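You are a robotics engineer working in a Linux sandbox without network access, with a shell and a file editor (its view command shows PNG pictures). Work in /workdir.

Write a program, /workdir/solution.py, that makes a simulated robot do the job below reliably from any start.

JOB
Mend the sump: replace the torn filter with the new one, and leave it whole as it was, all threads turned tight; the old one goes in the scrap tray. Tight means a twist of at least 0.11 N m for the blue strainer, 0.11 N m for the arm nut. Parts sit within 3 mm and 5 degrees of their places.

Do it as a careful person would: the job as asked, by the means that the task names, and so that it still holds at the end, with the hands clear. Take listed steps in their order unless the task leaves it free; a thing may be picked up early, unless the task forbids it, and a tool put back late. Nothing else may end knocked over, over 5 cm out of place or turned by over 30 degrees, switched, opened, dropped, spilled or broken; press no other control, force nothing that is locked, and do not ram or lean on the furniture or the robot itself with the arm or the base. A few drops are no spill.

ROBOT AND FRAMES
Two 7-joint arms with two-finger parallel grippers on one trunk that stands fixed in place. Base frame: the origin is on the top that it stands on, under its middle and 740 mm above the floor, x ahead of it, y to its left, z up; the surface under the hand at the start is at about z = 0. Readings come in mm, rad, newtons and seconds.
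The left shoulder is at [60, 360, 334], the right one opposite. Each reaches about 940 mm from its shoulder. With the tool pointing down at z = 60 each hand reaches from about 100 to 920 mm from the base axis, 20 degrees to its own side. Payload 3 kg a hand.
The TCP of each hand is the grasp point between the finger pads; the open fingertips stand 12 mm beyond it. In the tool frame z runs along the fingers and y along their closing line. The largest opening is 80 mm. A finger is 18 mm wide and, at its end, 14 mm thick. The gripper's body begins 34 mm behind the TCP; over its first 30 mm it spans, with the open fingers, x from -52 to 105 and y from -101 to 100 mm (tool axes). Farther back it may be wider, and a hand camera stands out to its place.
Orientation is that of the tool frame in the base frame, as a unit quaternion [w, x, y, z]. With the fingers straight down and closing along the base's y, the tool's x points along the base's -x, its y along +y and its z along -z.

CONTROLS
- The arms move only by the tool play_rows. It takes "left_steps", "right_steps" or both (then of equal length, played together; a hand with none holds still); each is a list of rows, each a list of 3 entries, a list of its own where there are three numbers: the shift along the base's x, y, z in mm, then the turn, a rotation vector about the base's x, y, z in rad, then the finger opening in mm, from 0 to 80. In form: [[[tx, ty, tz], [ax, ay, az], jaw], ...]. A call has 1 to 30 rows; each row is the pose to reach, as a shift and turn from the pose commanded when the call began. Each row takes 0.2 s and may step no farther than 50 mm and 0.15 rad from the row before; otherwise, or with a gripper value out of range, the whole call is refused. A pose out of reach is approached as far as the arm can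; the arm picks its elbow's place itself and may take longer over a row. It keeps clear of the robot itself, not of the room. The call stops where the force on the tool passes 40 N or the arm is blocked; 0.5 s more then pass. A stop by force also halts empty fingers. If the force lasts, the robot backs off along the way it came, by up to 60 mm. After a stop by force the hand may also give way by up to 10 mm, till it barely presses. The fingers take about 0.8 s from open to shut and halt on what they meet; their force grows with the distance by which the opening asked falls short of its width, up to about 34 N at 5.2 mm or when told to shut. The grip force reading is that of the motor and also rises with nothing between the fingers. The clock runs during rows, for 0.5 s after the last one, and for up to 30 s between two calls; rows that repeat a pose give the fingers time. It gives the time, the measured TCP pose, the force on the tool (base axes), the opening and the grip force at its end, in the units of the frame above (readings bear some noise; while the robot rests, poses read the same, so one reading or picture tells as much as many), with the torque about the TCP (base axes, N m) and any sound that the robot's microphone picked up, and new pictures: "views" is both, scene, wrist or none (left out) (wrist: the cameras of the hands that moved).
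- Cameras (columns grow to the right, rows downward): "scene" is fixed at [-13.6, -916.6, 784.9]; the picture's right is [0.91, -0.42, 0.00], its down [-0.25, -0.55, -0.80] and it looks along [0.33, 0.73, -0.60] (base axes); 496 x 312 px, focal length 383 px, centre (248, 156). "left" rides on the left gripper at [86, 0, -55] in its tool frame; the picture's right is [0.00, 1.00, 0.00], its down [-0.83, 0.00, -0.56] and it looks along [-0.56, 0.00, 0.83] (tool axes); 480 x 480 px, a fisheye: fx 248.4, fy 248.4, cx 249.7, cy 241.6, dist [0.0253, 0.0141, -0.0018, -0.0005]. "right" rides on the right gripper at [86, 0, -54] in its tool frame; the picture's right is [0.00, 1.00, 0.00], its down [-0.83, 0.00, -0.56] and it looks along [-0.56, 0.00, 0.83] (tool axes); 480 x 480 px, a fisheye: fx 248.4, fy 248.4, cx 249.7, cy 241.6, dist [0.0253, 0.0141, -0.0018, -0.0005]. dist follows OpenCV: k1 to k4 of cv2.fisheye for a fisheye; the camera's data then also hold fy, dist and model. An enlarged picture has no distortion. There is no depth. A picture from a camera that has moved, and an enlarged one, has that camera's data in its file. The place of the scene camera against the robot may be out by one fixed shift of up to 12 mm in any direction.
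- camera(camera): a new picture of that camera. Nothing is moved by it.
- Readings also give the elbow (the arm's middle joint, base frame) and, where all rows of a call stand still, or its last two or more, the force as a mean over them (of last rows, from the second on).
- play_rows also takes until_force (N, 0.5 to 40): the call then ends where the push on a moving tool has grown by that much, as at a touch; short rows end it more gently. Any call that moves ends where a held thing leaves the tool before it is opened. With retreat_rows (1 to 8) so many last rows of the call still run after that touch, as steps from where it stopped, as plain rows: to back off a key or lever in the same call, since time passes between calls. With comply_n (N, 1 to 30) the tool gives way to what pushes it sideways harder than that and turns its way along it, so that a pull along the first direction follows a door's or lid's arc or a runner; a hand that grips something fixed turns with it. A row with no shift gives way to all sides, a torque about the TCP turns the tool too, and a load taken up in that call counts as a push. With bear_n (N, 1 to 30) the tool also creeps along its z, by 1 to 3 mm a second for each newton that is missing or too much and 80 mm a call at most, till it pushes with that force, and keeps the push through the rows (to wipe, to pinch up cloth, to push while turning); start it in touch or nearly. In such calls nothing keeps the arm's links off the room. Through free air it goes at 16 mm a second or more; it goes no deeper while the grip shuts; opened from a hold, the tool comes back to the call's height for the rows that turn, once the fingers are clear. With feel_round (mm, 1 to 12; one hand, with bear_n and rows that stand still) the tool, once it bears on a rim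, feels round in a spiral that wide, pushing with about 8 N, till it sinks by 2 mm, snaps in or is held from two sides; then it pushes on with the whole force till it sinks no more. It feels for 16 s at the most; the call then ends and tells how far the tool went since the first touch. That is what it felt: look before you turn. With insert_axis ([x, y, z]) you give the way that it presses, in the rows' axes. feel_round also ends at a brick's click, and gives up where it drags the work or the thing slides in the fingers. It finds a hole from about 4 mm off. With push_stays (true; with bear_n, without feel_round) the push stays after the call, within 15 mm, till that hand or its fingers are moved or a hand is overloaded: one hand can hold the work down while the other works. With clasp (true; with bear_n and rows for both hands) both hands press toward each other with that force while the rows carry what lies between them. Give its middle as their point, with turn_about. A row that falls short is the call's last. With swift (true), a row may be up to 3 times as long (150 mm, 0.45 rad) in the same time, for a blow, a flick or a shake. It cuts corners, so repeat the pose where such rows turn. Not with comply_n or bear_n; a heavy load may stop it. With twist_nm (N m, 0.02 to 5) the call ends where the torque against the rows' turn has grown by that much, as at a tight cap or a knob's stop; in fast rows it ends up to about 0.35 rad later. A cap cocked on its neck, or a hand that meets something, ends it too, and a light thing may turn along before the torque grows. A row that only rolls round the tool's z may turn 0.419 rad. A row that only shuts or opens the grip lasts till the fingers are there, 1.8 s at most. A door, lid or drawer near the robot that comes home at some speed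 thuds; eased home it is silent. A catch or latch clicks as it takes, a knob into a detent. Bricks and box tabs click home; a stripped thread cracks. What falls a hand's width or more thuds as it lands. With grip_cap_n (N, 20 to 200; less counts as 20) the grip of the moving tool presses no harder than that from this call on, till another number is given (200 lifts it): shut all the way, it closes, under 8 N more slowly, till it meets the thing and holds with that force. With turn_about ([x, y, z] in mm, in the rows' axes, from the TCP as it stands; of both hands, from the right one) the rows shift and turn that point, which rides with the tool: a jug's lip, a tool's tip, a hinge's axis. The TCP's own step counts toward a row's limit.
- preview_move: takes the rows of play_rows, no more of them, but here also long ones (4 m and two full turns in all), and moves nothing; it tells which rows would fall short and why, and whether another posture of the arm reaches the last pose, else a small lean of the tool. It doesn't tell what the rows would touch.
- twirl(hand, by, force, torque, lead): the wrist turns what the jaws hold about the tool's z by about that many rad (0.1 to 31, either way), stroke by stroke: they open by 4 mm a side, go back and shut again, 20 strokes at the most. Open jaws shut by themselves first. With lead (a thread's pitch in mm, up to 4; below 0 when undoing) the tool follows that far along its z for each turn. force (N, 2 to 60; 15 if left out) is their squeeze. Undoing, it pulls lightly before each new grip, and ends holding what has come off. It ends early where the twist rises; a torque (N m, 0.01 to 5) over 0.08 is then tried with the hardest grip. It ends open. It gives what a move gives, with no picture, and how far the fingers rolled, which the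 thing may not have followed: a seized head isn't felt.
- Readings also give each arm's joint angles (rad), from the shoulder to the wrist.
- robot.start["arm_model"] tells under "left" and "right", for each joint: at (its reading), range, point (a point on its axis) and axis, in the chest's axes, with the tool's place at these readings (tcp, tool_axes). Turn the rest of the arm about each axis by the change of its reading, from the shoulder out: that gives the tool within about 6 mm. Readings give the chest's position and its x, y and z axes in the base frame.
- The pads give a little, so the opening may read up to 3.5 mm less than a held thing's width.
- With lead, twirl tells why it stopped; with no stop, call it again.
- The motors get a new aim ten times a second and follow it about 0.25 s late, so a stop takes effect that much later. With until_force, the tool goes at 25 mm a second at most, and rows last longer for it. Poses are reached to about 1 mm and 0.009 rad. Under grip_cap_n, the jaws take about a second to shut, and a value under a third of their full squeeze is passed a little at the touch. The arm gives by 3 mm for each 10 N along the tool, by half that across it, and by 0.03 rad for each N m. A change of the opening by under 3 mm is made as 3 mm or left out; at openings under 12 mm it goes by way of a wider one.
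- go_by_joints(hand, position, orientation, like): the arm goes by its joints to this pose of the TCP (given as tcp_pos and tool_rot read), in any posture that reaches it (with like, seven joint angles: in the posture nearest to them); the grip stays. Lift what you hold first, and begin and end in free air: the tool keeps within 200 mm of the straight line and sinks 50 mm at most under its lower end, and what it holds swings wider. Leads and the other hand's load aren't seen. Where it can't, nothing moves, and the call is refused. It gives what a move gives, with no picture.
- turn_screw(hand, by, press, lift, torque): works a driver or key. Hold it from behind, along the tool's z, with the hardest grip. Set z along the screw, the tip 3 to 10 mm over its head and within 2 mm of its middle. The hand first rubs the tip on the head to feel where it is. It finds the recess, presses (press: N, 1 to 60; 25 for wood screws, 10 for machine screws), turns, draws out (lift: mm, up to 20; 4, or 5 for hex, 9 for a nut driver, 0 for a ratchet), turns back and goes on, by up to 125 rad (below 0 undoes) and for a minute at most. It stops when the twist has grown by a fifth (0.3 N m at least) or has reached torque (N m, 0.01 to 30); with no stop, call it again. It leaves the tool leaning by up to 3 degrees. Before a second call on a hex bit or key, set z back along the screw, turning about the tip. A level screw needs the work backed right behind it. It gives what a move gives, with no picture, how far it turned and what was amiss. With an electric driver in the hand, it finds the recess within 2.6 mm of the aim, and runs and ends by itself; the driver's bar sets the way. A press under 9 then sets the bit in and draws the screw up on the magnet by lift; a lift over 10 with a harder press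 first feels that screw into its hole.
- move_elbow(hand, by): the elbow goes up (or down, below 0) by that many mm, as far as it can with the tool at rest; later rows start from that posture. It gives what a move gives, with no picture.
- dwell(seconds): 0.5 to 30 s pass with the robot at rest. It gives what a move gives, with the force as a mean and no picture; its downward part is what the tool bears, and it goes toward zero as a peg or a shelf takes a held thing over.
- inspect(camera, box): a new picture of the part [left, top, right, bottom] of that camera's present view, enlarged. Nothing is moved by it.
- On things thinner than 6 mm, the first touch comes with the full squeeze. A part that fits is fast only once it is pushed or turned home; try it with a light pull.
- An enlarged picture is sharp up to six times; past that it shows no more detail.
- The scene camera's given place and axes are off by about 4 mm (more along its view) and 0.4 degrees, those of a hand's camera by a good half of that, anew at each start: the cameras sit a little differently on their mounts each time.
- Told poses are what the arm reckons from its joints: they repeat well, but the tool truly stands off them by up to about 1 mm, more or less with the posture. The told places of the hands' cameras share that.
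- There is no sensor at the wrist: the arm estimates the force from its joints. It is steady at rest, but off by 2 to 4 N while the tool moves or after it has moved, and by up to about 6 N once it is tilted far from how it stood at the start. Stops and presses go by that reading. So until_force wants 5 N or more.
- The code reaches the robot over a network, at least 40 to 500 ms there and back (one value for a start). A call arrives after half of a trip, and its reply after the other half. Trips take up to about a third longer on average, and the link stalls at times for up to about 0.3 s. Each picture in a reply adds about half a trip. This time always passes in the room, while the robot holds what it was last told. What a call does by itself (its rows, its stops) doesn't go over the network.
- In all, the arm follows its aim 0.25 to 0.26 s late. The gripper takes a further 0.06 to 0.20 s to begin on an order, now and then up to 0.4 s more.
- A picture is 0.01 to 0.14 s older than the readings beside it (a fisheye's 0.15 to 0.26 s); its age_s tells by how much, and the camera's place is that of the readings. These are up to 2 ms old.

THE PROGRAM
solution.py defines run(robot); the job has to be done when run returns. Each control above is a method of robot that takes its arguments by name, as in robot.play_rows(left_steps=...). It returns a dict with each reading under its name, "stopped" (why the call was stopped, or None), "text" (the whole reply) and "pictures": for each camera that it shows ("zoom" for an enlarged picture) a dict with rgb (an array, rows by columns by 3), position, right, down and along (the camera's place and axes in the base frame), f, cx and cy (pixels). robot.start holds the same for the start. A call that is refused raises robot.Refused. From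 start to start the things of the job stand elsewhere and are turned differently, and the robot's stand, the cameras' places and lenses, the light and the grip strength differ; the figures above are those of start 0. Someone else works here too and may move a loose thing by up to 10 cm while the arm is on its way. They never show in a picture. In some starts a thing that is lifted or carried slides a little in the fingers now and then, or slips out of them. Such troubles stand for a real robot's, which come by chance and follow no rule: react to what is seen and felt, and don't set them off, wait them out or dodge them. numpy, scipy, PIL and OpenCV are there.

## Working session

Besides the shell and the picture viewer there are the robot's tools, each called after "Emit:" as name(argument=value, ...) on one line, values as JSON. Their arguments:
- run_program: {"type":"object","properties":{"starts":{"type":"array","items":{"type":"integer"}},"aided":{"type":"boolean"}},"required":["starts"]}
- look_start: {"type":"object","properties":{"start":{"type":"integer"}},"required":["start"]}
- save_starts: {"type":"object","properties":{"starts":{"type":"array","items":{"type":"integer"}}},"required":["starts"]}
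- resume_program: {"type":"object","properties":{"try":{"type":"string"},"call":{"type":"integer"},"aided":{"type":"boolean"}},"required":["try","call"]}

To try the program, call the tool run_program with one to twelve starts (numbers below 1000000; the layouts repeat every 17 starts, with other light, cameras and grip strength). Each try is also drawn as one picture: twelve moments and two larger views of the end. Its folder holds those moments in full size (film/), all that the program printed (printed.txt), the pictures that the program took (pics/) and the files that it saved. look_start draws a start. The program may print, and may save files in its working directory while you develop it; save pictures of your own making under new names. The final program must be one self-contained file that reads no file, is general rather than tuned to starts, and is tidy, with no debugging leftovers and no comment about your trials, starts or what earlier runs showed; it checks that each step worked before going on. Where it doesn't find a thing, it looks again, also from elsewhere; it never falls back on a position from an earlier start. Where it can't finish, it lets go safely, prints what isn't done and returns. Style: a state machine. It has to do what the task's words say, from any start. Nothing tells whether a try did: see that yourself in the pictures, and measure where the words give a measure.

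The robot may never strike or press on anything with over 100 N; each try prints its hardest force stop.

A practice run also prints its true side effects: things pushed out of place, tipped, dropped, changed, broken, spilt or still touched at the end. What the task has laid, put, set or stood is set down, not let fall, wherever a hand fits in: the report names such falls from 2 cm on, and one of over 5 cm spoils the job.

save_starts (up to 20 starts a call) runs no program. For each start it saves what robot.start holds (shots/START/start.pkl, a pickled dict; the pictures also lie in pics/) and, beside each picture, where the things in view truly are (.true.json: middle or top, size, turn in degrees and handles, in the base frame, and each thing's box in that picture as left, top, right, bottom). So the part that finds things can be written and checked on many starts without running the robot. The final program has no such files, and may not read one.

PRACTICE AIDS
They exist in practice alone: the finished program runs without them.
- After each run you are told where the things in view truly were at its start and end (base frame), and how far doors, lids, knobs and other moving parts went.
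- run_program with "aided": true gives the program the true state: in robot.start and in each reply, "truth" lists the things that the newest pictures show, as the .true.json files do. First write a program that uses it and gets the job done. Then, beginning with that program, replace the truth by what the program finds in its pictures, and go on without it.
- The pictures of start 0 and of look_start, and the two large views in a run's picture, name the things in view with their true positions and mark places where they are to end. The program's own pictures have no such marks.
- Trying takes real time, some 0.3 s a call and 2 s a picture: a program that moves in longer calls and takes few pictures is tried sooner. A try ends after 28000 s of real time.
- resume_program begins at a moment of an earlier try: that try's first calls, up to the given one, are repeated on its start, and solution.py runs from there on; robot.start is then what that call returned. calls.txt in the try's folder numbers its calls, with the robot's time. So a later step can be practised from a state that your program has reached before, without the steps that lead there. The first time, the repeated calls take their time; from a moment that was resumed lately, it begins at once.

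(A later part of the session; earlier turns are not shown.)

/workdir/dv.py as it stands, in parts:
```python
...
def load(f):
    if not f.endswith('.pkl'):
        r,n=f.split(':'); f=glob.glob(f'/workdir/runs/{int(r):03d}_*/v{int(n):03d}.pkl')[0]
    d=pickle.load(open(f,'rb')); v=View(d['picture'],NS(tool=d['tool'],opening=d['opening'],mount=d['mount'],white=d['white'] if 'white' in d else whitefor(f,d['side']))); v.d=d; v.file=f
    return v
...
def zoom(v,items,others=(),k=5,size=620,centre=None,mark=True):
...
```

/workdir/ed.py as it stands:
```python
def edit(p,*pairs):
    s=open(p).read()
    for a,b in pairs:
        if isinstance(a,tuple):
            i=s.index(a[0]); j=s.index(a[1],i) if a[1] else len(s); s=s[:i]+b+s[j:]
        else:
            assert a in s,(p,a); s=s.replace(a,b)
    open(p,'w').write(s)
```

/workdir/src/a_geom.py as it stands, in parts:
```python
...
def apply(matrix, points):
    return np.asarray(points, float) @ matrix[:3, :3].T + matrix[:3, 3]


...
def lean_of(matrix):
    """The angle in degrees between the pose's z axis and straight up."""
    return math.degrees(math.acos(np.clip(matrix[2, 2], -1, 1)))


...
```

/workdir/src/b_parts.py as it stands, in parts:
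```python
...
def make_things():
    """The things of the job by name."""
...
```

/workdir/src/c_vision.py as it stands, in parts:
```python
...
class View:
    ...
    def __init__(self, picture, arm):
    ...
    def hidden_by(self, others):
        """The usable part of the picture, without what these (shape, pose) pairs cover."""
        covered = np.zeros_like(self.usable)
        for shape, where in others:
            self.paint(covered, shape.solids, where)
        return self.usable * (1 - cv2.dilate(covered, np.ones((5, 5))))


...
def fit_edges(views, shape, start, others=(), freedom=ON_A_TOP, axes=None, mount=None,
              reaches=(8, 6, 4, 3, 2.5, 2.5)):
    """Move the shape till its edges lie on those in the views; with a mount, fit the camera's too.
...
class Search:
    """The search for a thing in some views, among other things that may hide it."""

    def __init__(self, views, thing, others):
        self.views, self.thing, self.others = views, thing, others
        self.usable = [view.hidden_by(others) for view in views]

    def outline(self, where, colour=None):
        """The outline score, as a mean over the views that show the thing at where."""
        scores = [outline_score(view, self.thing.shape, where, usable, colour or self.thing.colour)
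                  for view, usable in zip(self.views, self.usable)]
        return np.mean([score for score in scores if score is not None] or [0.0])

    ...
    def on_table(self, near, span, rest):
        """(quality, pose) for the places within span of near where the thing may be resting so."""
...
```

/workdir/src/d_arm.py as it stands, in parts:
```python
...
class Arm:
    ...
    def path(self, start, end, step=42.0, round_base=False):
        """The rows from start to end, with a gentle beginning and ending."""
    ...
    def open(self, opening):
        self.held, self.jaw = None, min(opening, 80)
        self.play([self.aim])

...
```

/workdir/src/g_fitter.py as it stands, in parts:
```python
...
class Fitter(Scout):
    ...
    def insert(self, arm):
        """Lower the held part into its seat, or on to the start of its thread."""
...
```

```bash
cd /workdir && cat src/h_job.py src/z_dev.py; cat dv.py ev_sight.py lg.sh
```

```text
# ---------------------------------------------------------------------------------------------
# The job
# ---------------------------------------------------------------------------------------------

class State(Enum):
    SURVEY = "look the bench over"
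    FIND = "find the {}"
    TAKE_OFF = "take the {} off the sump"
    STAND_UP = "stand the {} up"
    SCRAP = "put the {} in the scrap tray"
    PUT_IN = "put the {} in its place"
    CHECK = "check the work"
    RECOVER = "free the hands"
    DONE = "rest"


ORDER = ("torn filter", "filter", "steel screen", "blue strainer", "spray arm", "arm nut")
MOST_VISITS = {State.FIND: 5, State.CHECK: 4, State.RECOVER: 40}    # to one state with one thing
USUAL_VISITS = 10


class Job(Fitter):
    def __init__(self, robot):
        super().__init__(robot)
        self.parts = [self.things[name] for name in ORDER]
        self.checked = False

    def next_state(self):
        """What is to be done next, as things stand, and with which thing."""
        if not self.kept_free:
            return State.SURVEY, None
        for thing in (self.tray, *self.parts):
            if thing.pose is None:
                return State.FIND, thing
        to_do = [part for part in self.parts if not part.fitted]
        if not to_do:
            return State.DONE if self.checked else State.CHECK, None
        self.checked, due = False, to_do[0]
        scrap = due is self.parts[0]
        covering = [part for part in self.parts[self.parts.index(due) + 1:] if part.seated]
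        if covering and (due.seated or not scrap):
            return State.TAKE_OFF, covering[-1]
        if not due.is_upright():
            return State.STAND_UP, due
        return State.SCRAP if scrap else State.PUT_IN, due

    def survey(self, _):
        if not self.bench.bare.any():
            for arm in self.arms:
                self.study(View(self.robot.start["pictures"][arm.side], arm), arm)
        for arm, lookout in zip(self.arms, (0, 1)):
            if arm.sump is None:
                self.travel(arm, self.lookouts(arm)[lookout])
                self.look(arm)
                if self.sump.pose is None:
                    self.find(self.sump)
                self.measure_sump(arm)
        for thing in (self.tray, self.things["filter"]):
            if thing.pose is None:
                self.find(thing)
        both = [Stance(arm, thing.grips[0]) for arm in self.arms]
        self.kept_free = [self.bench.spot(thing, thing.rests[0], both, self.sump.pose[:3, 3])[:3, 3]]

    def clear_away(self, thing):
        self.put_aside(self.fetch(thing))

    def scrap(self, thing):
        arm = self.fetch(thing, lifted(self.tray.pose, TRAY_FLOOR))
        for _ in range(3):
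            where = lifted(self.tray.pose, TRAY_FLOOR)
            tool = self.bench.stance(arm, thing, arm.grip, where, self.bench.heights()).tool
            if tool is None:
                break
            self.travel(arm, lifted(tool, 110), tool)
            self.sight(arm, self.tray)
            if gap(self.tray.pose, where) < 15:
                self.set_down(arm, lifted(self.tray.pose, TRAY_FLOOR))
                thing.fitted = self.in_tray(thing.pose, thing)
                return
        raise Trouble(f"the {arm.side} hand doesn't get to the scrap tray")

    def put_in(self, thing):
        arm = self.fetch(thing, self.sump.pose @ thing.seat, in_sump=True)
        self.insert(arm)
        if thing.pitch:
            self.screw_in(arm)
        thing.seated, thing.fell = True, False
        self.note_sump(self.sump.pose)
        self.withdraw(arm)
        self.travel(arm, lifted(arm.aim, 30))
        if not self.is_in_seat(self.look(arm), thing):
            thing.lose(thing.pose, fell=True)
            raise Trouble(f"the {thing.name} hasn't stayed in its seat")
        thing.fitted = True

    def check(self, _):
        """See that the torn filter lies in the tray and the outer parts sit, and clear the hands away."""
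        arm, torn = self.handiest(self.tray.pose[:3, 3]), self.parts[0]
        self.travel(arm, self.viewpoint(arm, self.tray.pose[:3, 3], 0, 200))
        self.sight(arm, self.tray)
        self.sight(arm, torn)
        torn.fitted = self.in_tray(torn.pose, torn)
        arm, views = self.handiest(self.sump.pose[:3, 3]), []
        for roll in (60, -60):
            self.travel(arm, self.viewpoint(arm, self.sump.pose[:3, 3], roll, 230))
            views.append(self.look(arm))
        for part in self.parts[2:]:
            part.fitted = any(self.is_in_seat(view, part) for view in views)
        for arm in self.arms:
            self.retire(arm)
        self.checked = True

    def recover(self, _):
        """Let go of what stands on something, set down what is carried, and lift the hands clear."""
        for arm in self.arms:
            if arm.held and arm.held.pose is None:
                arm.feel(arm.aim[2, 3] + 25, force=20)
                self.put_aside(arm)
            elif arm.aim[2, 3] < 200:
                self.withdraw(arm)

    def work(self, state, thing):
        """Do the work of this state. Returns the next state and its thing."""
        steps = {State.SURVEY: self.survey, State.FIND: self.find, State.TAKE_OFF: self.clear_away,
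                 State.STAND_UP: self.clear_away, State.SCRAP: self.scrap, State.PUT_IN: self.put_in,
                 State.CHECK: self.check, State.RECOVER: self.recover}
        try:
            steps[state](thing)
        except (Trouble, self.robot.Refused) as trouble:
            print(f"Trouble: {trouble}.")
            return State.RECOVER, None
        return self.next_state()

    def give_up(self, state, thing):
        print(f"Giving up: can't {state.value.format(thing and thing.name)}.")
        for arm in self.arms:
            try:
                if arm.held and arm.held.pose is None:
                    arm.feel(0)
                if arm.held:
                    self.withdraw(arm)
                self.retire(arm)
            except (Trouble, self.robot.Refused) as trouble:
                print(f"Trouble: {trouble}.")
        print("Not in place:", ", ".join(part.name for part in self.parts if not part.fitted) or "nothing")


def run(robot):
    job, visits = Job(robot), Counter()
    state, thing = job.next_state()
    while state is not State.DONE:
        visits[state, thing] += 1
        if visits[state, thing] > MOST_VISITS.get(state, USUAL_VISITS):
            job.give_up(state, thing)
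            return
        state, thing = job.work(state, thing)
    print("The sump is mended.")


# ======================= dev layer (not part of the final program) =======================
import pickle, os, traceback, time, sys, builtins
DEV = dict(n=0, clock=0.0, job=None, state=None, truth=None, log=None, visits=None)
def dlog(*a):
    DEV['log'].write(f"[{DEV['n']:3d} {DEV['clock']:6.1f}] " + ' '.join(str(x) for x in a) + '\n'); DEV['log'].flush()
def dpose(T):
    if T is None: return 'None'
    return '(%.1f %.1f %.1f y%.1f l%.1f)' % (*T[:3, 3], yaw_of(T), lean_of(T))
def dtool(T): return '(%.1f %.1f %.1f y%.1f l%.1f)' % (*T[:3, 3], yaw_of(T), 180 - lean_of(T)) if T is not None else 'None'
class Proxy:
    def __init__(s, r): s.r = r; s.start = r.start; s.Refused = r.Refused
    def __getattr__(s, name):
        f = getattr(s.r, name)
        def call(**kw):
            DEV['n'] += 1
            try: rep = f(**kw)
            except Exception as e:
                dlog(name, 'REFUSED', e); raise
            DEV['clock'] = rep.get('clock', DEV['clock'])
            if 'truth' in rep and rep.get('pictures'): DEV['truth'] = rep['truth']
            h = 'left' if 'left_steps' in kw or kw.get('hand') == 'left' else 'right'
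            extra = [x[:230] for x in rep['text'].split('\n') if not x.startswith(('left_', 'right_', 'clock', 'chest', 'stops so', 'head pan')) and 'joints allow' not in x]
            if h + '_tcp_pos' in rep and name != 'camera':
                q = rep[h + '_tool_rot']; T = pose(rep[h + '_tcp_pos'], Rotation.from_quat([*q[1:], q[0]]).as_rotvec())
                opts = {k: v for k, v in kw.items() if not k.endswith('_steps') and k not in ('position', 'orientation', 'like', 'hand')}
                dlog('   ', sys._getframe(2 if name == 'play_rows' else 1).f_code.co_name, h[0], len(kw.get(h + '_steps', [])), opts or '', dtool(T), 'F', rep.get(h + '_mean force', rep[h + '_force']), 'Tz', rep[h + '_wrist_torque'][2], 'o', rep[h + '_opening'], 'J', [round(x, 1) for x in rep[h + '_joint angles']], extra or '')
            elif name != 'camera' and 'every row is in reach' not in rep['text']: dlog('   ', name, extra)
            return rep
        return call
def dtruth():
    t = DEV['truth']
    return {x['name']: x for x in (t['things'] if isinstance(t, dict) else t or []) if 'centre' in x}
def dtrue(name):
    t = dtruth().get(name)
    return f"TRUE {t['centre']} y{t['yaw']} t{t.get('tilt')} {t.get('foot_top_z')}" if t else ''
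_photo = Arm.photograph
def photograph(self):
    v = _photo(self); job = DEV['job']; f = sys._getframe(1); names = []
    while f and len(names) < 3:
        if f.f_code.co_name not in ('g', 'look'): names.append(f.f_code.co_name)
        f = f.f_back
    pickle.dump(dict(picture=v.picture, tool=v.tool, opening=self.opening, white=self.white, mount=self.mount, side=self.side, truth=dtruth(), state=DEV['state'], who=names[0], callers=names,
                     poses={k: t.pose for k, t in job.things.items()}, last={k: t.last for k, t in job.things.items()}, undone={k: t.undone for k, t in job.things.items()},
                     seated=[k for k, t in job.things.items() if t.seated], held=self.held and self.held.name, grip=self.grip and self.grip.pose, sump=self.sump),
                open(f"v{DEV['n']:03d}.pkl", 'wb'))
    held = self.held and self.held.name
    dlog('  photo', '<'.join(names), *([held, 'believed', dpose(self.carried()), dtrue(held)] if held else []))
    return v
Arm.photograph = photograph
def dshow(x):
    if isinstance(x, Thing): return x.name + ':' + dpose(x.pose)
    if isinstance(x, Arm): return x.side
    if isinstance(x, Stance): return f'<{x.arm.side} {dtool(x.tool)} {x.cost:.2f}>'
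    if isinstance(x, np.ndarray): return dpose(x) if x.shape == (4, 4) else str(np.round(x, 1))
    if isinstance(x, (list, tuple)): return '[' + ', '.join(dshow(y) for y in x) + ']'
    if isinstance(x, float): return '%.2f' % x
    return '.' if isinstance(x, (View, Shape)) else str(x)
def traced(cls, name):
    f = getattr(cls, name)
    def g(self, *a, **k):
        t0 = time.process_time(); r = f(self, *a, **k)
        names = [x.name for x in a if isinstance(x, Thing)] if name.startswith(('sight', 'find', 'locate', 'is_in_seat')) else []
        dlog(' ', name, dshow(a), '->', dshow(r), '%.1fs' % (time.process_time() - t0), *[dtrue(n) for n in names])
        return r
    setattr(cls, name, g)
for _c, _names in ((Job, 'plan sight locate fit_sump fetch set_down insert seen_in_hand line_up unscrew screw_in is_in_seat find_on_sump'), (Bench, 'spot')):
    for _n in _names.split():
        if hasattr(_c, _n): traced(_c, _n)
DYN = 'pose last fell seated undone fitted'.split()
def dsave(job, state, thing):
    d = dict(state=state.name, thing=thing and thing.name, n=DEV['n'], things={k: {a: getattr(t, a) for a in DYN} for k, t in job.things.items()}, bare=np.packbits(job.bench.bare),
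             job={k: v for k, v in job.__dict__.items() if k in ('kept_free', 'checked')},
             arms=[{k: (v.name if isinstance(v, Thing) else v.__dict__ if isinstance(v, Grip) else v) for k, v in a.__dict__.items() if k != 'robot'} for a in job.arms])
    pickle.dump(d, open(f"state{DEV['n']:03d}.pkl", 'wb'))
_work = Job.work
def work(self, state, thing):
    DEV['state'] = state.name + ' ' + (thing.name if thing else ''); dsave(self, state, thing); dlog('STATE', DEV['state'])
    return _work(self, state, thing)
Job.work = work
_init, _next, _run = Job.__init__, Job.next_state, run
def init(job, robot):
    _init(job, robot); DEV['job'] = job
    if RESUME:
        d = pickle.load(open(RESUME, 'rb')); DEV['n'] = d['n']; job.__dict__.update(d['job'])
        job.bench.bare = np.unpackbits(d['bare'])[:job.bench.bare.size].reshape(job.bench.bare.shape).astype(bool)
        for k, x in d['things'].items(): job.things[k].__dict__.update(x)
        for a, x in zip(job.arms, d['arms']):
            a.__dict__.update(x); a.held = job.things.get(a.held); a.grip = a.grip and Grip(**a.grip)
        DEV['first'] = State[d['state']], job.things.get(d['thing'])
    if HOOK: exec(open(HOOK).read(), dict(globals(), job=job, robot=robot))
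Job.__init__ = init
Job.next_state = lambda job: DEV.pop('first', None) or _next(job)
def run(robot):
    DEV['log'] = open('log.txt', 'w')
    robot = Proxy(robot)
    if RESUME:
        s0 = pickle.load(open('/workdir/shots/0/start.pkl', 'rb')); robot.start = dict(s0, **{k: v for k, v in robot.start.items() if k != 'pictures'})
    globals()['print'] = lambda *a, **k: (dlog('PRINT', *a), builtins.print(f"@{DEV['n']} {DEV['state']}:", *a, **k))
    try: _run(robot)
    except SystemExit: pass
    except Exception:
        dlog(traceback.format_exc()); print('CRASH', traceback.format_exc().strip().split('\n')[-1][:200])
import pickle,glob,json,sys,time
for f in ['a_geom','b_parts','c_vision']: exec(open(f'/workdir/src/{f}.py').read())
from mont import mont
def toolpose(l,h):
    q=l[h+'_tool_rot'];T=np.eye(4);T[:3,:3]=Rotation.from_quat([*q[1:],q[0]]).as_matrix();T[:3,3]=l[h+'_tcp_pos'];return T
from types import SimpleNamespace as NS
_w={}
def whitefor(f,side):
    import os; r=os.path.dirname(f)
    if (r,side) not in _w:
        for g in sorted(glob.glob(r+'/v*.pkl')):
            d=pickle.load(open(g,'rb'))
            if d['side']==side: _w[r,side]=white_of(d['picture']); break
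    return _w[r,side]
def oldview(f,h):
    d=pickle.load(open(f,'rb'));return View(d,toolpose(d['last'],h),d['last'][h+'_opening'],np.eye(4))
def startview(s,h):
    d=pickle.load(open(f'shots/{s}/start.pkl','rb'));return View(d['pictures'][h],NS(tool=toolpose(d,h),opening=80,mount=np.eye(4),white=white_of(d['pictures'][h])))
def colvis(v):
    C=dict(green=(0,160,0),red=(0,0,255),blue=(255,0,0),brown=(0,140,255),plain=(200,200,200))
    o=sum(v.colours[k][...,None]*np.array(c) for k,c in C.items())
    return (o*(0.4+0.6*v.usable[...,None])).astype(np.uint8)
def overlay(v,items,others=(),k=2,crop=None):
    im=cv2.resize(v.picture['rgb'][:,:,::-1],None,fx=k,fy=k,interpolation=cv2.INTER_CUBIC)
    im=np.clip(im*(150/np.percentile(im,80)),0,255).astype(np.uint8)
    allp=[]
    for sh,w in items:
        p,px,n=shown_edges(v,sh,w,[o for o in list(items)+list(others) if o[0] is not sh])
        allp+=list(px)
        for u in (px+.5)*k-.5: cv2.circle(im,tuple(np.round(u*8).astype(int)),6,(0,255,255),-1,cv2.LINE_AA,3)
    if crop and len(allp):
        c=(np.mean([np.min(allp,0),np.max(allp,0)],0)*k).astype(int);x,y=np.clip(c-crop//2,0,480*k-crop);im=im[y:y+crop,x:x+crop]
    return im
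def load(f):
    if not f.endswith('.pkl'):
        r,n=f.split(':'); f=glob.glob(f'/workdir/runs/{int(r):03d}_*/v{int(n):03d}.pkl')[0]
    d=pickle.load(open(f,'rb')); v=View(d['picture'],NS(tool=d['tool'],opening=d['opening'],mount=d['mount'],white=d['white'] if 'white' in d else whitefor(f,d['side']))); v.d=d; v.file=f
    return v
def truepose(v,name,things):
    t=v.d['truth'].get(name)
    if t is None: return None
    th=things[name]
    return flat(t['centre'][0],t['centre'][1],t['foot_top_z'][0],t['yaw']+(0 if name=='scrap tray' else 90))
def zoom(v,items,others=(),k=5,size=620,centre=None,mark=True):
    allp=[]
    for sh,w in items:
        p,px,n=shown_edges(v,sh,w,[o for o in list(items)+list(others) if o[0] is not sh]); allp+=list(px)
    c=np.mean([np.min(allp,0),np.max(allp,0)],0) if centre is None else np.array(centre,float)
    M=np.array([[k,0,size/2-k*c[0]],[0,k,size/2-k*c[1]]],float)
    im=cv2.warpAffine(v.picture['rgb'][:,:,::-1],M,(size,size),flags=cv2.INTER_CUBIC)
    im=(np.clip(im/max(np.percentile(im,97),1),0,1)**0.75*255).astype(np.uint8)
    if mark:
        for u in np.array(allp)@M[:,:2].T+M[:,2]: cv2.circle(im,tuple(np.round(u*8).astype(int)),8,(0,255,255),-1,cv2.LINE_AA,3)
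    return im
from dv import *
T=make_things()
def others_of(v,name):
    o=[(T[k].shape,p) for k,p in v.d['poses'].items() if p is not None and k!=name]
    if v.d['held']: o.append((T[v.d['held']].shape,v.tool@v.d['grip']))
    return o
def which(v):
    s=v.d['state']; c=v.d['callers']
    n=s.split(' ',1)[1].strip()
    if c[1]=='scrap': return 'scrap tray'
    if c[1]=='check': return None
    return n or None
if __name__=='__main__':
  rows=[]
  for f in sorted(sum([glob.glob(f'runs/{r}_*/v*.pkl') for r in sys.argv[1:]],[])):
    d=pickle.load(open(f,'rb'))
    if d['callers'][0]!='sight': continue
    v=load(f)
    for n in ([which(v)] if which(v) else ['scrap tray','torn filter']):
        p=v.d['poses'][n]
        if p is None: continue
        th=T[n]; o=others_of(v,n); us=v.hidden_by([x for x in o if x[0] is not T['scrap tray'].shape])
        w,sh,_=fit_edges([v],th.shape,p,o); ol=outline_score(v,th,w,us); br=outline_score(v,th,w,us,'brown')
        t=v.d['truth'].get(n); e=apply(w,th.middle)[:2]-t['centre'][:2] if t else [99,99]
        rows.append((n,f[5:],sh,ol,br,np.hypot(*e),v.tool[2,3],t and t.get('tilt')))
  for n in T:
    r=[x for x in rows if x[0]==n]
    if not r: continue
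    a=np.array([x[2:6] for x in r]); print(n,len(r),'share',np.percentile(a[:,0],[0,10,50]).round(2),'outline',np.percentile(a[:,1],[0,10,50]).round(2),'brown',np.percentile(a[:,2],[0,50,100]).round(2),'err',np.percentile(a[:,3],[50,90,100]).round(1))
    for x in r:
        if x[2]<.55 or x[3]<.62 or x[5]>3.5: print('    ',x[1],'share %.2f outline %.2f brown %.2f err %.1f z %.0f'%x[2:7],x[7])
#!/bin/bash
# lg.sh run from to [width]
awk -v a=$2 -v b=$3 '{n=substr($0,2,index($0,"]")-2); split(n,p," "); if ($0 ~ /^\[/) cur=p[1]+0; if (cur>=a && cur<=b) print}' /workdir/runs/$1*/log.txt | sed -e "s/the commanded pose now lies on the row's line, as far along as the tool got//; s/the force on the tool changed by as much as was asked/FORCE/; s/stopped in row/row/; s/ (left hand)//; s/ (right hand)//; s/'until_force'/uf/; s/, /,/g; s/   */ /g" | cut -c1-${4:-190}
```

```bash
cd /workdir && cat t2.py mont.py; ls runs | tail -32; grep -n "photo" runs/025_start34/log.txt | awk '{print $1,$2,$3,$4,$5,$6}' | head -70
```

```text
from dv import *
ims=[]
for f in sys.argv[1:]:
    v=load(f); print(f,v.d['side'],v.d['held'],{k:(x['centre'],x['yaw'],x.get('tilt')) for k,x in v.d['truth'].items() if k not in('sump leaflet','scrap tray')})
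    im=v.picture['rgb'][:,:,::-1]; im=(np.clip(im/np.percentile(im,98),0,1)**.8*255).astype(np.uint8)
    ims.append(cv2.resize(im,(520,520)))
while len(ims)%3 and len(ims)>3: ims.append(ims[0]*0)
cv2.imwrite('/tmp/m.png',np.vstack([np.hstack(ims[i:i+3]) for i in range(0,len(ims),3)]))
import sys,cv2,numpy as np
def mont(files,out,cols=3,scale=1.0,labels=None):
    ims=[cv2.imread(f) if isinstance(f,str) else f for f in files]
    ims=[cv2.resize(i,None,fx=scale,fy=scale,interpolation=cv2.INTER_AREA if scale<1 else cv2.INTER_CUBIC) for i in ims]
    h=max(i.shape[0] for i in ims);w=max(i.shape[1] for i in ims)
    rows=(len(ims)+cols-1)//cols
    M=np.zeros((rows*h,cols*w,3),np.uint8)
    for k,i in enumerate(ims):
        r,c=divmod(k,cols);M[r*h:r*h+i.shape[0],c*w:c*w+i.shape[1]]=i
        lab=labels[k] if labels else (files[k][-26:] if isinstance(files[k],str) else str(k))
        cv2.putText(M,lab,(c*w+3,r*h+14),0,0.45,(0,255,255),1)
    cv2.imwrite(out,M)
if __name__=='__main__':
    mont(sys.argv[4:],sys.argv[1],int(sys.argv[2]),float(sys.argv[3]))
018_start7
019_start2
020_start20
020_start21
020_start22
020_start23
020_start24
020_start25
020_start26
020_start27
020_start28
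020_start29
020_start30
020_start31
021_start24
022_start24
024_start23
024_start25
024_start30
025_start32
025_start33
025_start34
025_start35
025_start36
025_start37
025_start38
025_start39
025_start40
025_start41
025_start42
025_start43
026_start33
8:[ 6 8.2] photo survey<work<work 
10:[ 9 11.5] photo measure_sump<survey<work 
12:[ 12 14.7] photo measure_sump<survey<work 
14:[ 15 17.8] photo measure_sump<survey<work 
16:[ 18 21.0] photo measure_sump<survey<work 
23:[ 25 37.8] photo survey<work<work 
25:[ 28 41.5] photo measure_sump<survey<work 
27:[ 31 44.6] photo measure_sump<survey<work 
29:[ 34 47.7] photo measure_sump<survey<work 
31:[ 37 50.9] photo measure_sump<survey<work 
132:[132 200.3] photo check_grip<set_down<put_aside arm nut
141:[141 221.2] photo sight<set_down<put_aside  
157:[154 247.5] photo check_grip<set_down<put_aside spray arm
165:[162 259.4] photo sight<set_down<put_aside  
198:[191 310.8] photo check_grip<set_down<put_aside blue strainer
206:[199 323.6] photo sight<set_down<put_aside  
222:[212 356.3] photo check_grip<set_down<put_aside steel screen
230:[220 368.4] photo sight<set_down<put_aside  
245:[233 398.6] photo check_grip<set_down<fetch torn filter
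253:[241 411.4] photo sight<set_down<fetch  
261:[248 426.6] photo sight<approach<fetch  
265:[251 428.6] photo sight<approach<fetch  
270:[255 434.5] photo grasp<fetch<scrap torn filter
275:[259 440.3] photo sight<scrap<work torn filter
278:[262 441.9] photo check_grip<set_down<scrap torn filter
286:[270 454.4] photo sight<set_down<scrap  
295:[277 469.1] photo sight<approach<fetch  
298:[280 471.1] photo sight<approach<fetch  
303:[284 476.8] photo grasp<fetch<put_in filter believed
308:[288 482.6] photo check_grip<set_down<fetch filter believed
316:[296 495.6] photo sight<set_down<fetch  
321:[299 497.9] photo sight<approach<fetch  
324:[302 499.9] photo sight<approach<fetch  
329:[306 505.6] photo grasp<fetch<put_in filter believed
334:[310 513.2] photo check_grip<line_up<insert filter believed
345:[318 525.9] photo put_in<work<work  
353:[325 541.1] photo sight<approach<fetch  
356:[328 542.6] photo sight<approach<fetch  
361:[332 548.4] photo grasp<fetch<put_in steel screen
366:[336 556.4] photo check_grip<line_up<insert steel screen
377:[344 570.7] photo put_in<work<work  
385:[351 585.3] photo sight<approach<fetch  
388:[354 587.3] photo sight<approach<fetch  
393:[358 592.3] photo grasp<fetch<put_in blue strainer
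398:[362 598.6] photo check_grip<line_up<insert blue strainer
429:[389 639.1] photo put_in<work<work  
437:[396 653.2] photo sight<approach<fetch  
440:[399 654.8] photo sight<approach<fetch  
445:[403 660.6] photo grasp<fetch<put_in spray arm
450:[407 667.3] photo check_grip<line_up<insert spray arm
461:[415 679.3] photo put_in<work<work  
469:[422 692.1] photo sight<approach<fetch  
472:[425 693.4] photo sight<approach<fetch  
477:[429 701.2] photo grasp<fetch<put_in arm nut
482:[433 708.8] photo check_grip<line_up<insert arm nut
558:[505 856.1] photo put_in<work<work  
565:[512 869.0] photo sight<check<work  
567:[513 869.0] photo sight<check<work  
570:[516 873.0] photo check<work<work  
572:[519 877.8] photo check<work<work  
```

```bash
cd /workdir && python3 t2.py $(for n in 012 034 162 220 318 516; do echo runs/025_start34/v$n.pkl; done) >/dev/null
```

```text
(no output)
```

View /tmp/m.png

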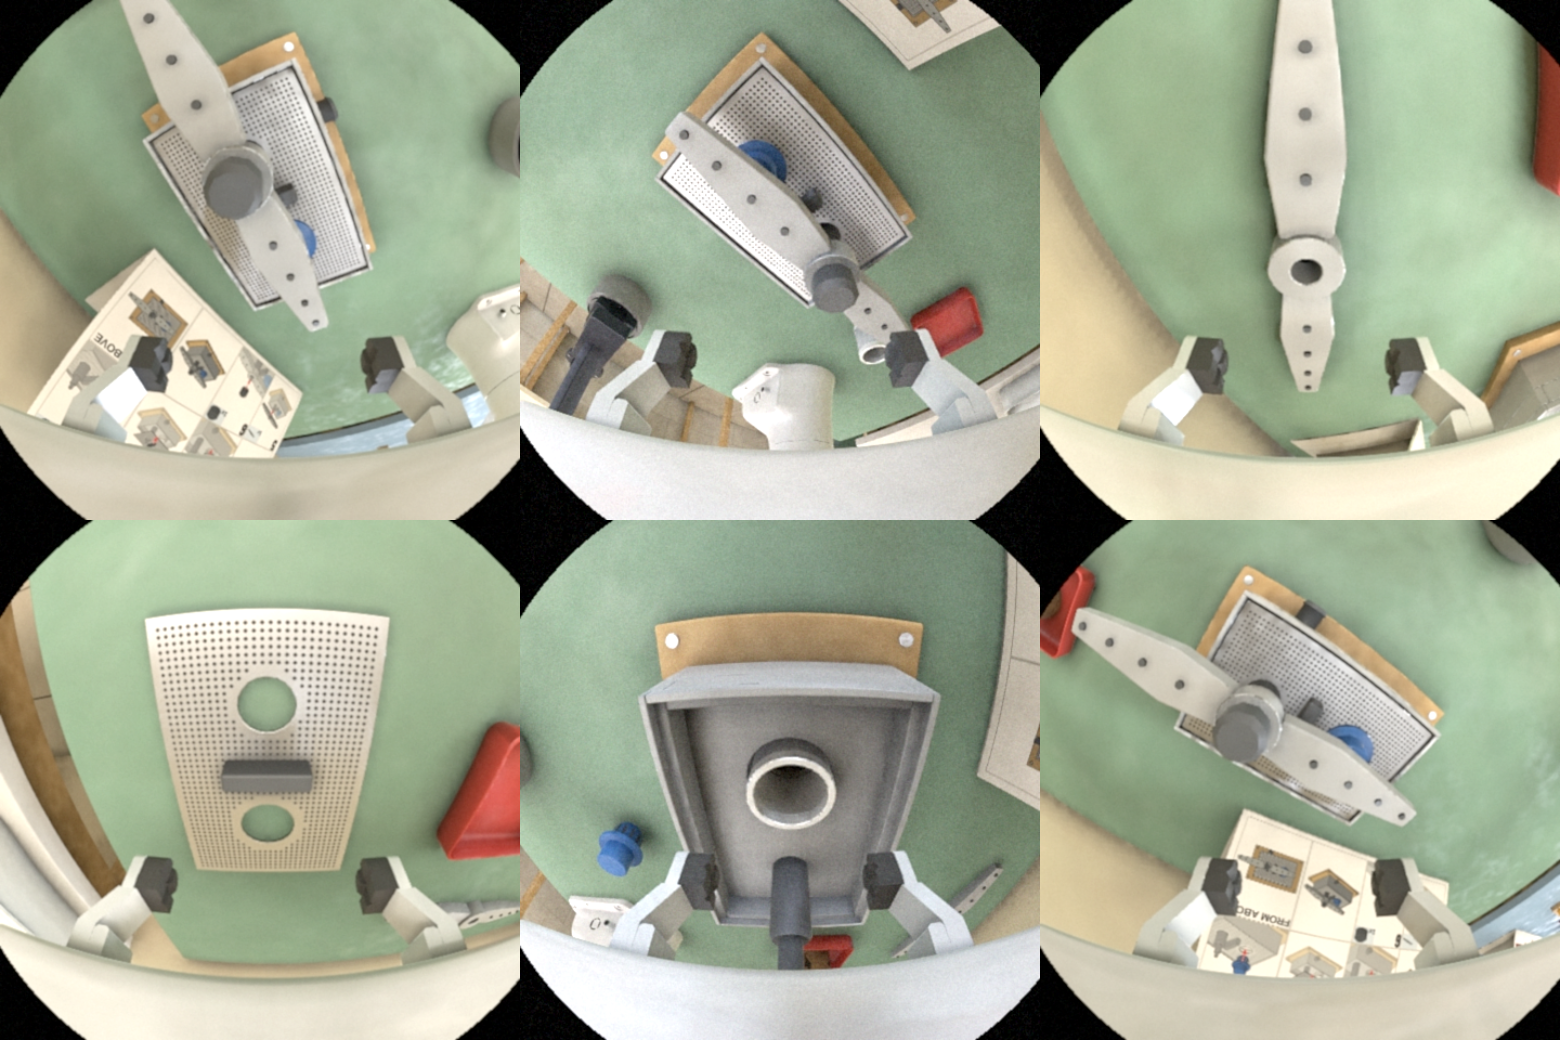

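```bash
cd /workdir && cp -r src /tmp/src_mid && cat > /tmp/e1.py <<'EOF'
import sys; sys.path.insert(0,'/workdir')
from ed import edit
edit('src/c_vision.py',
('''    def __init__(self, views, thing, others):
        self.views, self.thing, self.others = views, thing, others
        self.usable = [view.hidden_by(others) for view in views]
''','''    def __init__(self, views, thing, others, backdrop=None):
        self.views, self.thing, self.others = views, thing, others
        hiding = [other for other in others if other[0] is not backdrop]
        self.usable = [view.hidden_by(hiding) for view in views]
'''))
EOF
python3 /tmp/e1.py && cat > ev_sight.py <<'EOF'
from dv import *
T=make_things()
def others_of(v,name):
    o=[(T[k].shape,p) for k,p in v.d['poses'].items() if p is not None and k!=name]
    if v.d['held']: o.append((T[v.d['held']].shape,v.tool@v.d['grip']))
    return o
def which(v):
    s=v.d['state']; c=v.d['callers']
    n=s.split(' ',1)[1].strip()
    if c[1]=='scrap': return 'scrap tray'
    if c[1]=='check': return None
    return n or None
if __name__=='__main__':
  rows=[]
  for f in sorted(sum([glob.glob(f'runs/{r}_*/v*.pkl') for r in sys.argv[1:]],[])):
    d=pickle.load(open(f,'rb'))
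    if d['callers'][0]!='sight': continue
    v=load(f)
    for n in ([which(v)] if which(v) else ['scrap tray','torn filter']):
        p=v.d['poses'][n]
        if p is None: continue
        th=T[n]; S=Search([v],th,others_of(v,n),T['scrap tray'].shape)
        w,sh,_=fit_edges([v],th.shape,p,S.others); ol=S.outline(w); br=S.outline(w,'brown')
        t=v.d['truth'].get(n); e=apply(w,th.middle)[:2]-t['centre'][:2] if t else [99,99]
        rows.append((n,f[5:],sh,ol,br,np.hypot(*e),v.tool[2,3],t and t.get('tilt')))
  for n in T:
    r=[x for x in rows if x[0]==n]
    if not r: continue
    a=np.array([x[2:6] for x in r]); print(n,len(r),'share',np.percentile(a[:,0],[0,10,50]).round(2),'outline',np.percentile(a[:,1],[0,10,50]).round(2),'sum',np.percentile(a[:,0]+a[:,1],[0,10,50]).round(2),'brown',np.percentile(a[:,2],[0,10,50,90,100]).round(2),'err',np.percentile(a[:,3],[50,90,100]).round(1))
    for x in r:
        if x[2]+x[3]<1.45 or x[5]>3.5: print('    ',x[1],'share %.2f outline %.2f brown %.2f err %.1f z %.0f'%x[2:7],x[7])
EOF
time python3 ev_sight.py 024 025
```

```text
arm nut 39 share [0.   0.75 0.83] outline [0.   0.89 0.93] sum [0.   1.68 1.76] brown [0. 0. 0. 0. 0.] err [ 0.7  1.3 59. ]
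     025_start32/v144.pkl share 0.67 outline 0.93 brown 0.00 err 5.1 z 86 0
     025_start41/v473.pkl share 0.00 outline 0.00 brown 0.00 err 59.0 z 124 0
spray arm 35 share [0.52 0.79 0.83] outline [0.89 0.91 0.95] sum [1.43 1.72 1.79] brown [0. 0. 0. 0. 0.] err [1.  1.8 3.3]
     025_start32/v163.pkl share 0.52 outline 0.92 brown 0.00 err 3.3 z 86 0
blue strainer 49 share [0.11 0.41 0.77] outline [-0.11  0.72  0.95] sum [-0.    1.14  1.75] brown [0. 0. 0. 0. 0.] err [ 1.2  5.9 47.4]
     025_start40/v352.pkl share 0.47 outline 0.84 brown 0.00 err 6.8 z 155 67
     025_start40/v355.pkl share 0.42 outline 0.87 brown 0.00 err 7.3 z 86 67
     025_start40/v363.pkl share 0.11 outline -0.11 brown 0.00 err 47.4 z 155 113
     025_start40/v371.pkl share 0.42 outline 0.74 brown 0.00 err 4.3 z 157 113
     025_start40/v374.pkl share 0.35 outline 0.71 brown 0.00 err 5.7 z 88 113
     025_start40/v382.pkl share 0.39 outline 0.76 brown 0.00 err 3.1 z 157 113
     025_start40/v385.pkl share 0.51 outline 0.70 brown 0.00 err 3.8 z 89 113
     025_start40/v393.pkl share 0.43 outline 0.74 brown 0.00 err 7.0 z 157 113
     025_start40/v401.pkl share 0.42 outline 0.72 brown 0.00 err 4.5 z 154 113
     025_start40/v404.pkl share 0.46 outline 0.63 brown 0.00 err 4.5 z 86 113
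     025_start40/v414.pkl share 0.31 outline 0.46 brown 0.00 err 8.8 z 154 113
     025_start40/v417.pkl share 0.40 outline 0.76 brown 0.00 err 5.4 z 86 113
steel screen 43 share [0.47 0.64 0.93] outline [0.48 0.75 0.84] sum [0.96 1.39 1.76] brown [0. 0. 0. 0. 0.] err [1.2 3.  3.6]
     025_start32/v221.pkl share 0.47 outline 0.48 brown 0.00 err 3.6 z 86 0
     025_start32/v312.pkl share 0.55 outline 0.73 brown 0.00 err 2.9 z 127 0
     025_start32/v320.pkl share 0.63 outline 0.75 brown 0.00 err 3.0 z 128 0
     025_start32/v328.pkl share 0.64 outline 0.75 brown 0.00 err 3.1 z 127 0
     025_start32/v336.pkl share 0.62 outline 0.75 brown 0.00 err 3.2 z 128 0
     025_start32/v344.pkl share 0.65 outline 0.74 brown 0.00 err 3.0 z 128 0
torn filter 80 share [0.   0.78 0.94] outline [0.   0.82 0.92] sum [0.   1.7  1.84] brown [0.   0.38 0.61 0.78 0.89] err [  0.7   1.6 140. ]
     025_start32/v254.pkl share 0.92 outline 0.95 brown 0.38 err 4.7 z 160 0
     025_start32/v257.pkl share 0.74 outline 0.91 brown 0.50 err 4.7 z 90 0
     025_start32/v276.pkl share 0.77 outline 0.77 brown 0.70 err 4.1 z 114 0
     025_start40/v213.pkl share 0.00 outline 0.00 brown 0.00 err 140.0 z 100 None
filter 55 share [0.58 0.84 0.93] outline [0.17 0.79 0.97] sum [0.75 1.66 1.88] brown [0. 0. 0. 0. 0.] err [ 0.8  1.4 10.1]
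     025_start43/v280.pkl share 0.58 outline 0.17 brown 0.00 err 10.1 z 160 0
scrap tray 39 share [0.   0.61 0.74] outline [0.   0.78 0.84] sum [0.   1.45 1.59] brown [0.   0.   0.02 0.03 0.04] err [  2.6   4.5 140. ]
     024_start23/v480.pkl share 0.68 outline 0.87 brown 0.00 err 4.3 z 199 0
     024_start23/v481.pkl share 0.71 outline 0.88 brown 0.00 err 4.2 z 199 0
     024_start30/v510.pkl share 0.62 outline 0.83 brown 0.03 err 1.1 z 200 0
     024_start30/v511.pkl share 0.62 outline 0.83 brown 0.02 err 1.4 z 200 0
     025_start32/v265.pkl share 0.73 outline 0.74 brown 0.04 err 6.4 z 164 0
     025_start34/v259.pkl share 0.62 outline 0.79 brown 0.00 err 3.2 z 164 0
     025_start35/v265.pkl share 0.73 outline 0.79 brown 0.03 err 4.5 z 166 0
     025_start35/v516.pkl share 0.59 outline 0.86 brown 0.03 err 3.1 z 200 0
     025_start35/v517.pkl share 0.69 outline 0.82 brown 0.04 err 4.5 z 200 0
     025_start37/v252.pkl share 0.53 outline 0.79 brown 0.03 err 1.2 z 166 0
     025_start40/v213.pkl share 0.00 outline 0.00 brown 0.00 err 140.0 z 100 None
     025_start41/v385.pkl share 0.77 outline 0.92 brown 0.00 err 9.5 z 265 0
real	0m13.364s
user	0m12.671s
sys	0m0.474s
```

```bash
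cd /workdir && cat > ev_lie.py <<'EOF'
from ev_sight import *
name='blue strainer'; th=T[name]
sets=[[213],[222],[352],[355],[352,355],[363],[371],[374],[371,374],[382],[385],[393],[401,404],[414,417]]
ims=[]
for ns in sets:
    vs=[load(f'runs/025_start40/v{n:03d}.pkl') for n in ns]; v=vs[0]
    t=v.d['truth'].get(name)
    if not t: print(ns,'no truth'); continue
    S=Search(vs,th,others_of(v,name),T['scrap tray'].shape); t0=time.time()
    res=[]
    for rest in th.rests:
        f=S.on_table(np.array(t['centre'])+[15,10,0],160,rest)
        if f: res.append(max(f,key=lambda e:e[0]))
    res.sort(key=lambda e:-e[0])
    print(ns,t['centre'],t['yaw'],t['tilt'],'%.1fs'%(time.time()-t0),[ 'q%.2f l%.0f %s h%.0f'%(q,lean_of(w),apply(w,th.middle).round(0),math.degrees(math.atan2(w[1,2],w[0,2]))) for q,w in res])
    if res and len(ims)<6 and len(ns)==1: ims.append(zoom(v,[(th.shape,res[0][1])],k=4,size=500))
cv2.imwrite('/tmp/m.png',np.vstack([np.hstack(ims[:3]),np.hstack(ims[3:6])]))
EOF
python3 ev_lie.py
```

```text
[213] [168.0, 149.0, 23.0] -154.0 67 0.6s ['q1.70 l67 [168. 150.  22.] h-81', 'q1.30 l113 [169. 148.  25.] h99', 'q0.00 l0 [167. 148.  25.] h-177', 'q0.00 l180 [167. 147.  25.] h-40']
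[222] [168.0, 149.0, 23.0] -154.0 67 0.6s ['q1.82 l67 [168. 149.  22.] h-80', 'q1.40 l180 [168. 145.  25.] h64', 'q1.40 l113 [168. 149.  25.] h-87', 'q1.27 l0 [170. 144.  25.] h20']
[352] [168.0, 149.0, 23.0] -154.0 67 0.6s ['q1.63 l67 [168. 150.  22.] h-80', 'q1.54 l113 [168. 144.  25.] h98', 'q1.38 l180 [168. 144.  25.] h114', 'q1.35 l0 [168. 143.  25.] h28']
[355] [168.0, 149.0, 23.0] -154.0 67 0.7s ['q1.71 l67 [168. 149.  22.] h-81', 'q1.50 l113 [169. 143.  25.] h103', 'q1.37 l180 [168. 145.  25.] h-174', 'q1.29 l0 [170. 142.  25.] h72']
[352, 355] [168.0, 149.0, 23.0] -154.0 67 1.4s ['q1.69 l67 [168. 149.  22.] h-80', 'q1.55 l113 [169. 143.  25.] h99', 'q1.34 l180 [168. 145.  25.] h88', 'q1.28 l0 [169. 143.  25.] h45']
[363] [156.0, 187.0, 25.0] 25.0 113 0.6s ['q1.79 l113 [156. 187.  25.] h169', 'q1.49 l67 [154. 188.  22.] h-154', 'q1.26 l0 [159. 186.  25.] h125', 'q1.24 l180 [152. 189.  25.] h169']
[371] [156.0, 187.0, 25.0] 25.0 113 0.6s ['q1.83 l113 [156. 187.  25.] h169', 'q1.52 l67 [150. 189.  22.] h-12', 'q1.23 l180 [158. 186.  25.] h131', 'q1.22 l0 [159. 184.  25.] h137']
[374] [156.0, 187.0, 25.0] 25.0 113 0.6s ['q1.67 l113 [156. 187.  25.] h169', 'q1.45 l67 [150. 188.  22.] h-13', 'q1.14 l180 [158. 188.  25.] h48', 'q1.09 l0 [161. 182.  25.] h-106']
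[371, 374] [156.0, 187.0, 25.0] 25.0 113 1.4s ['q1.77 l113 [156. 187.  25.] h169', 'q1.47 l67 [150. 189.  22.] h-12', 'q1.16 l0 [159. 184.  25.] h5', 'q1.14 l180 [158. 187.  25.] h40']
[382] [156.0, 187.0, 25.0] 25.0 113 0.6s ['q1.78 l113 [156. 187.  25.] h169', 'q1.46 l67 [150. 189.  22.] h-13', 'q1.22 l180 [158. 186.  25.] h101', 'q1.18 l0 [159. 186.  25.] h104']
[385] [156.0, 187.0, 25.0] 25.0 113 0.6s ['q1.64 l113 [156. 187.  25.] h169', 'q1.48 l67 [150. 188.  22.] h-12', 'q1.21 l0 [160. 184.  25.] h-20', 'q1.12 l180 [158. 187.  25.] h109']
[393] [156.0, 193.0, 25.0] -1.0 113 0.6s ['q1.76 l113 [156. 193.  25.] h174', 'q1.41 l67 [151. 194.  22.] h-10', 'q1.19 l0 [159. 191.  25.] h34', 'q0.00 l180 [156. 193.  25.] h63']
[401, 404] [156.0, 193.0, 25.0] -1.0 113 1.3s ['q1.68 l113 [156. 193.  25.] h174', 'q1.42 l67 [151. 193.  22.] h-8', 'q1.21 l0 [160. 190.  25.] h25', 'q1.12 l180 [158. 193.  25.] h-8']
[414, 417] [154.0, 183.0, 25.0] 37.0 113 1.4s ['q1.73 l113 [154. 183.  25.] h164', 'q1.45 l67 [149. 185.  22.] h-15', 'q1.26 l180 [156. 183.  25.] h72', 'q1.23 l0 [157. 180.  25.] h-73']
```

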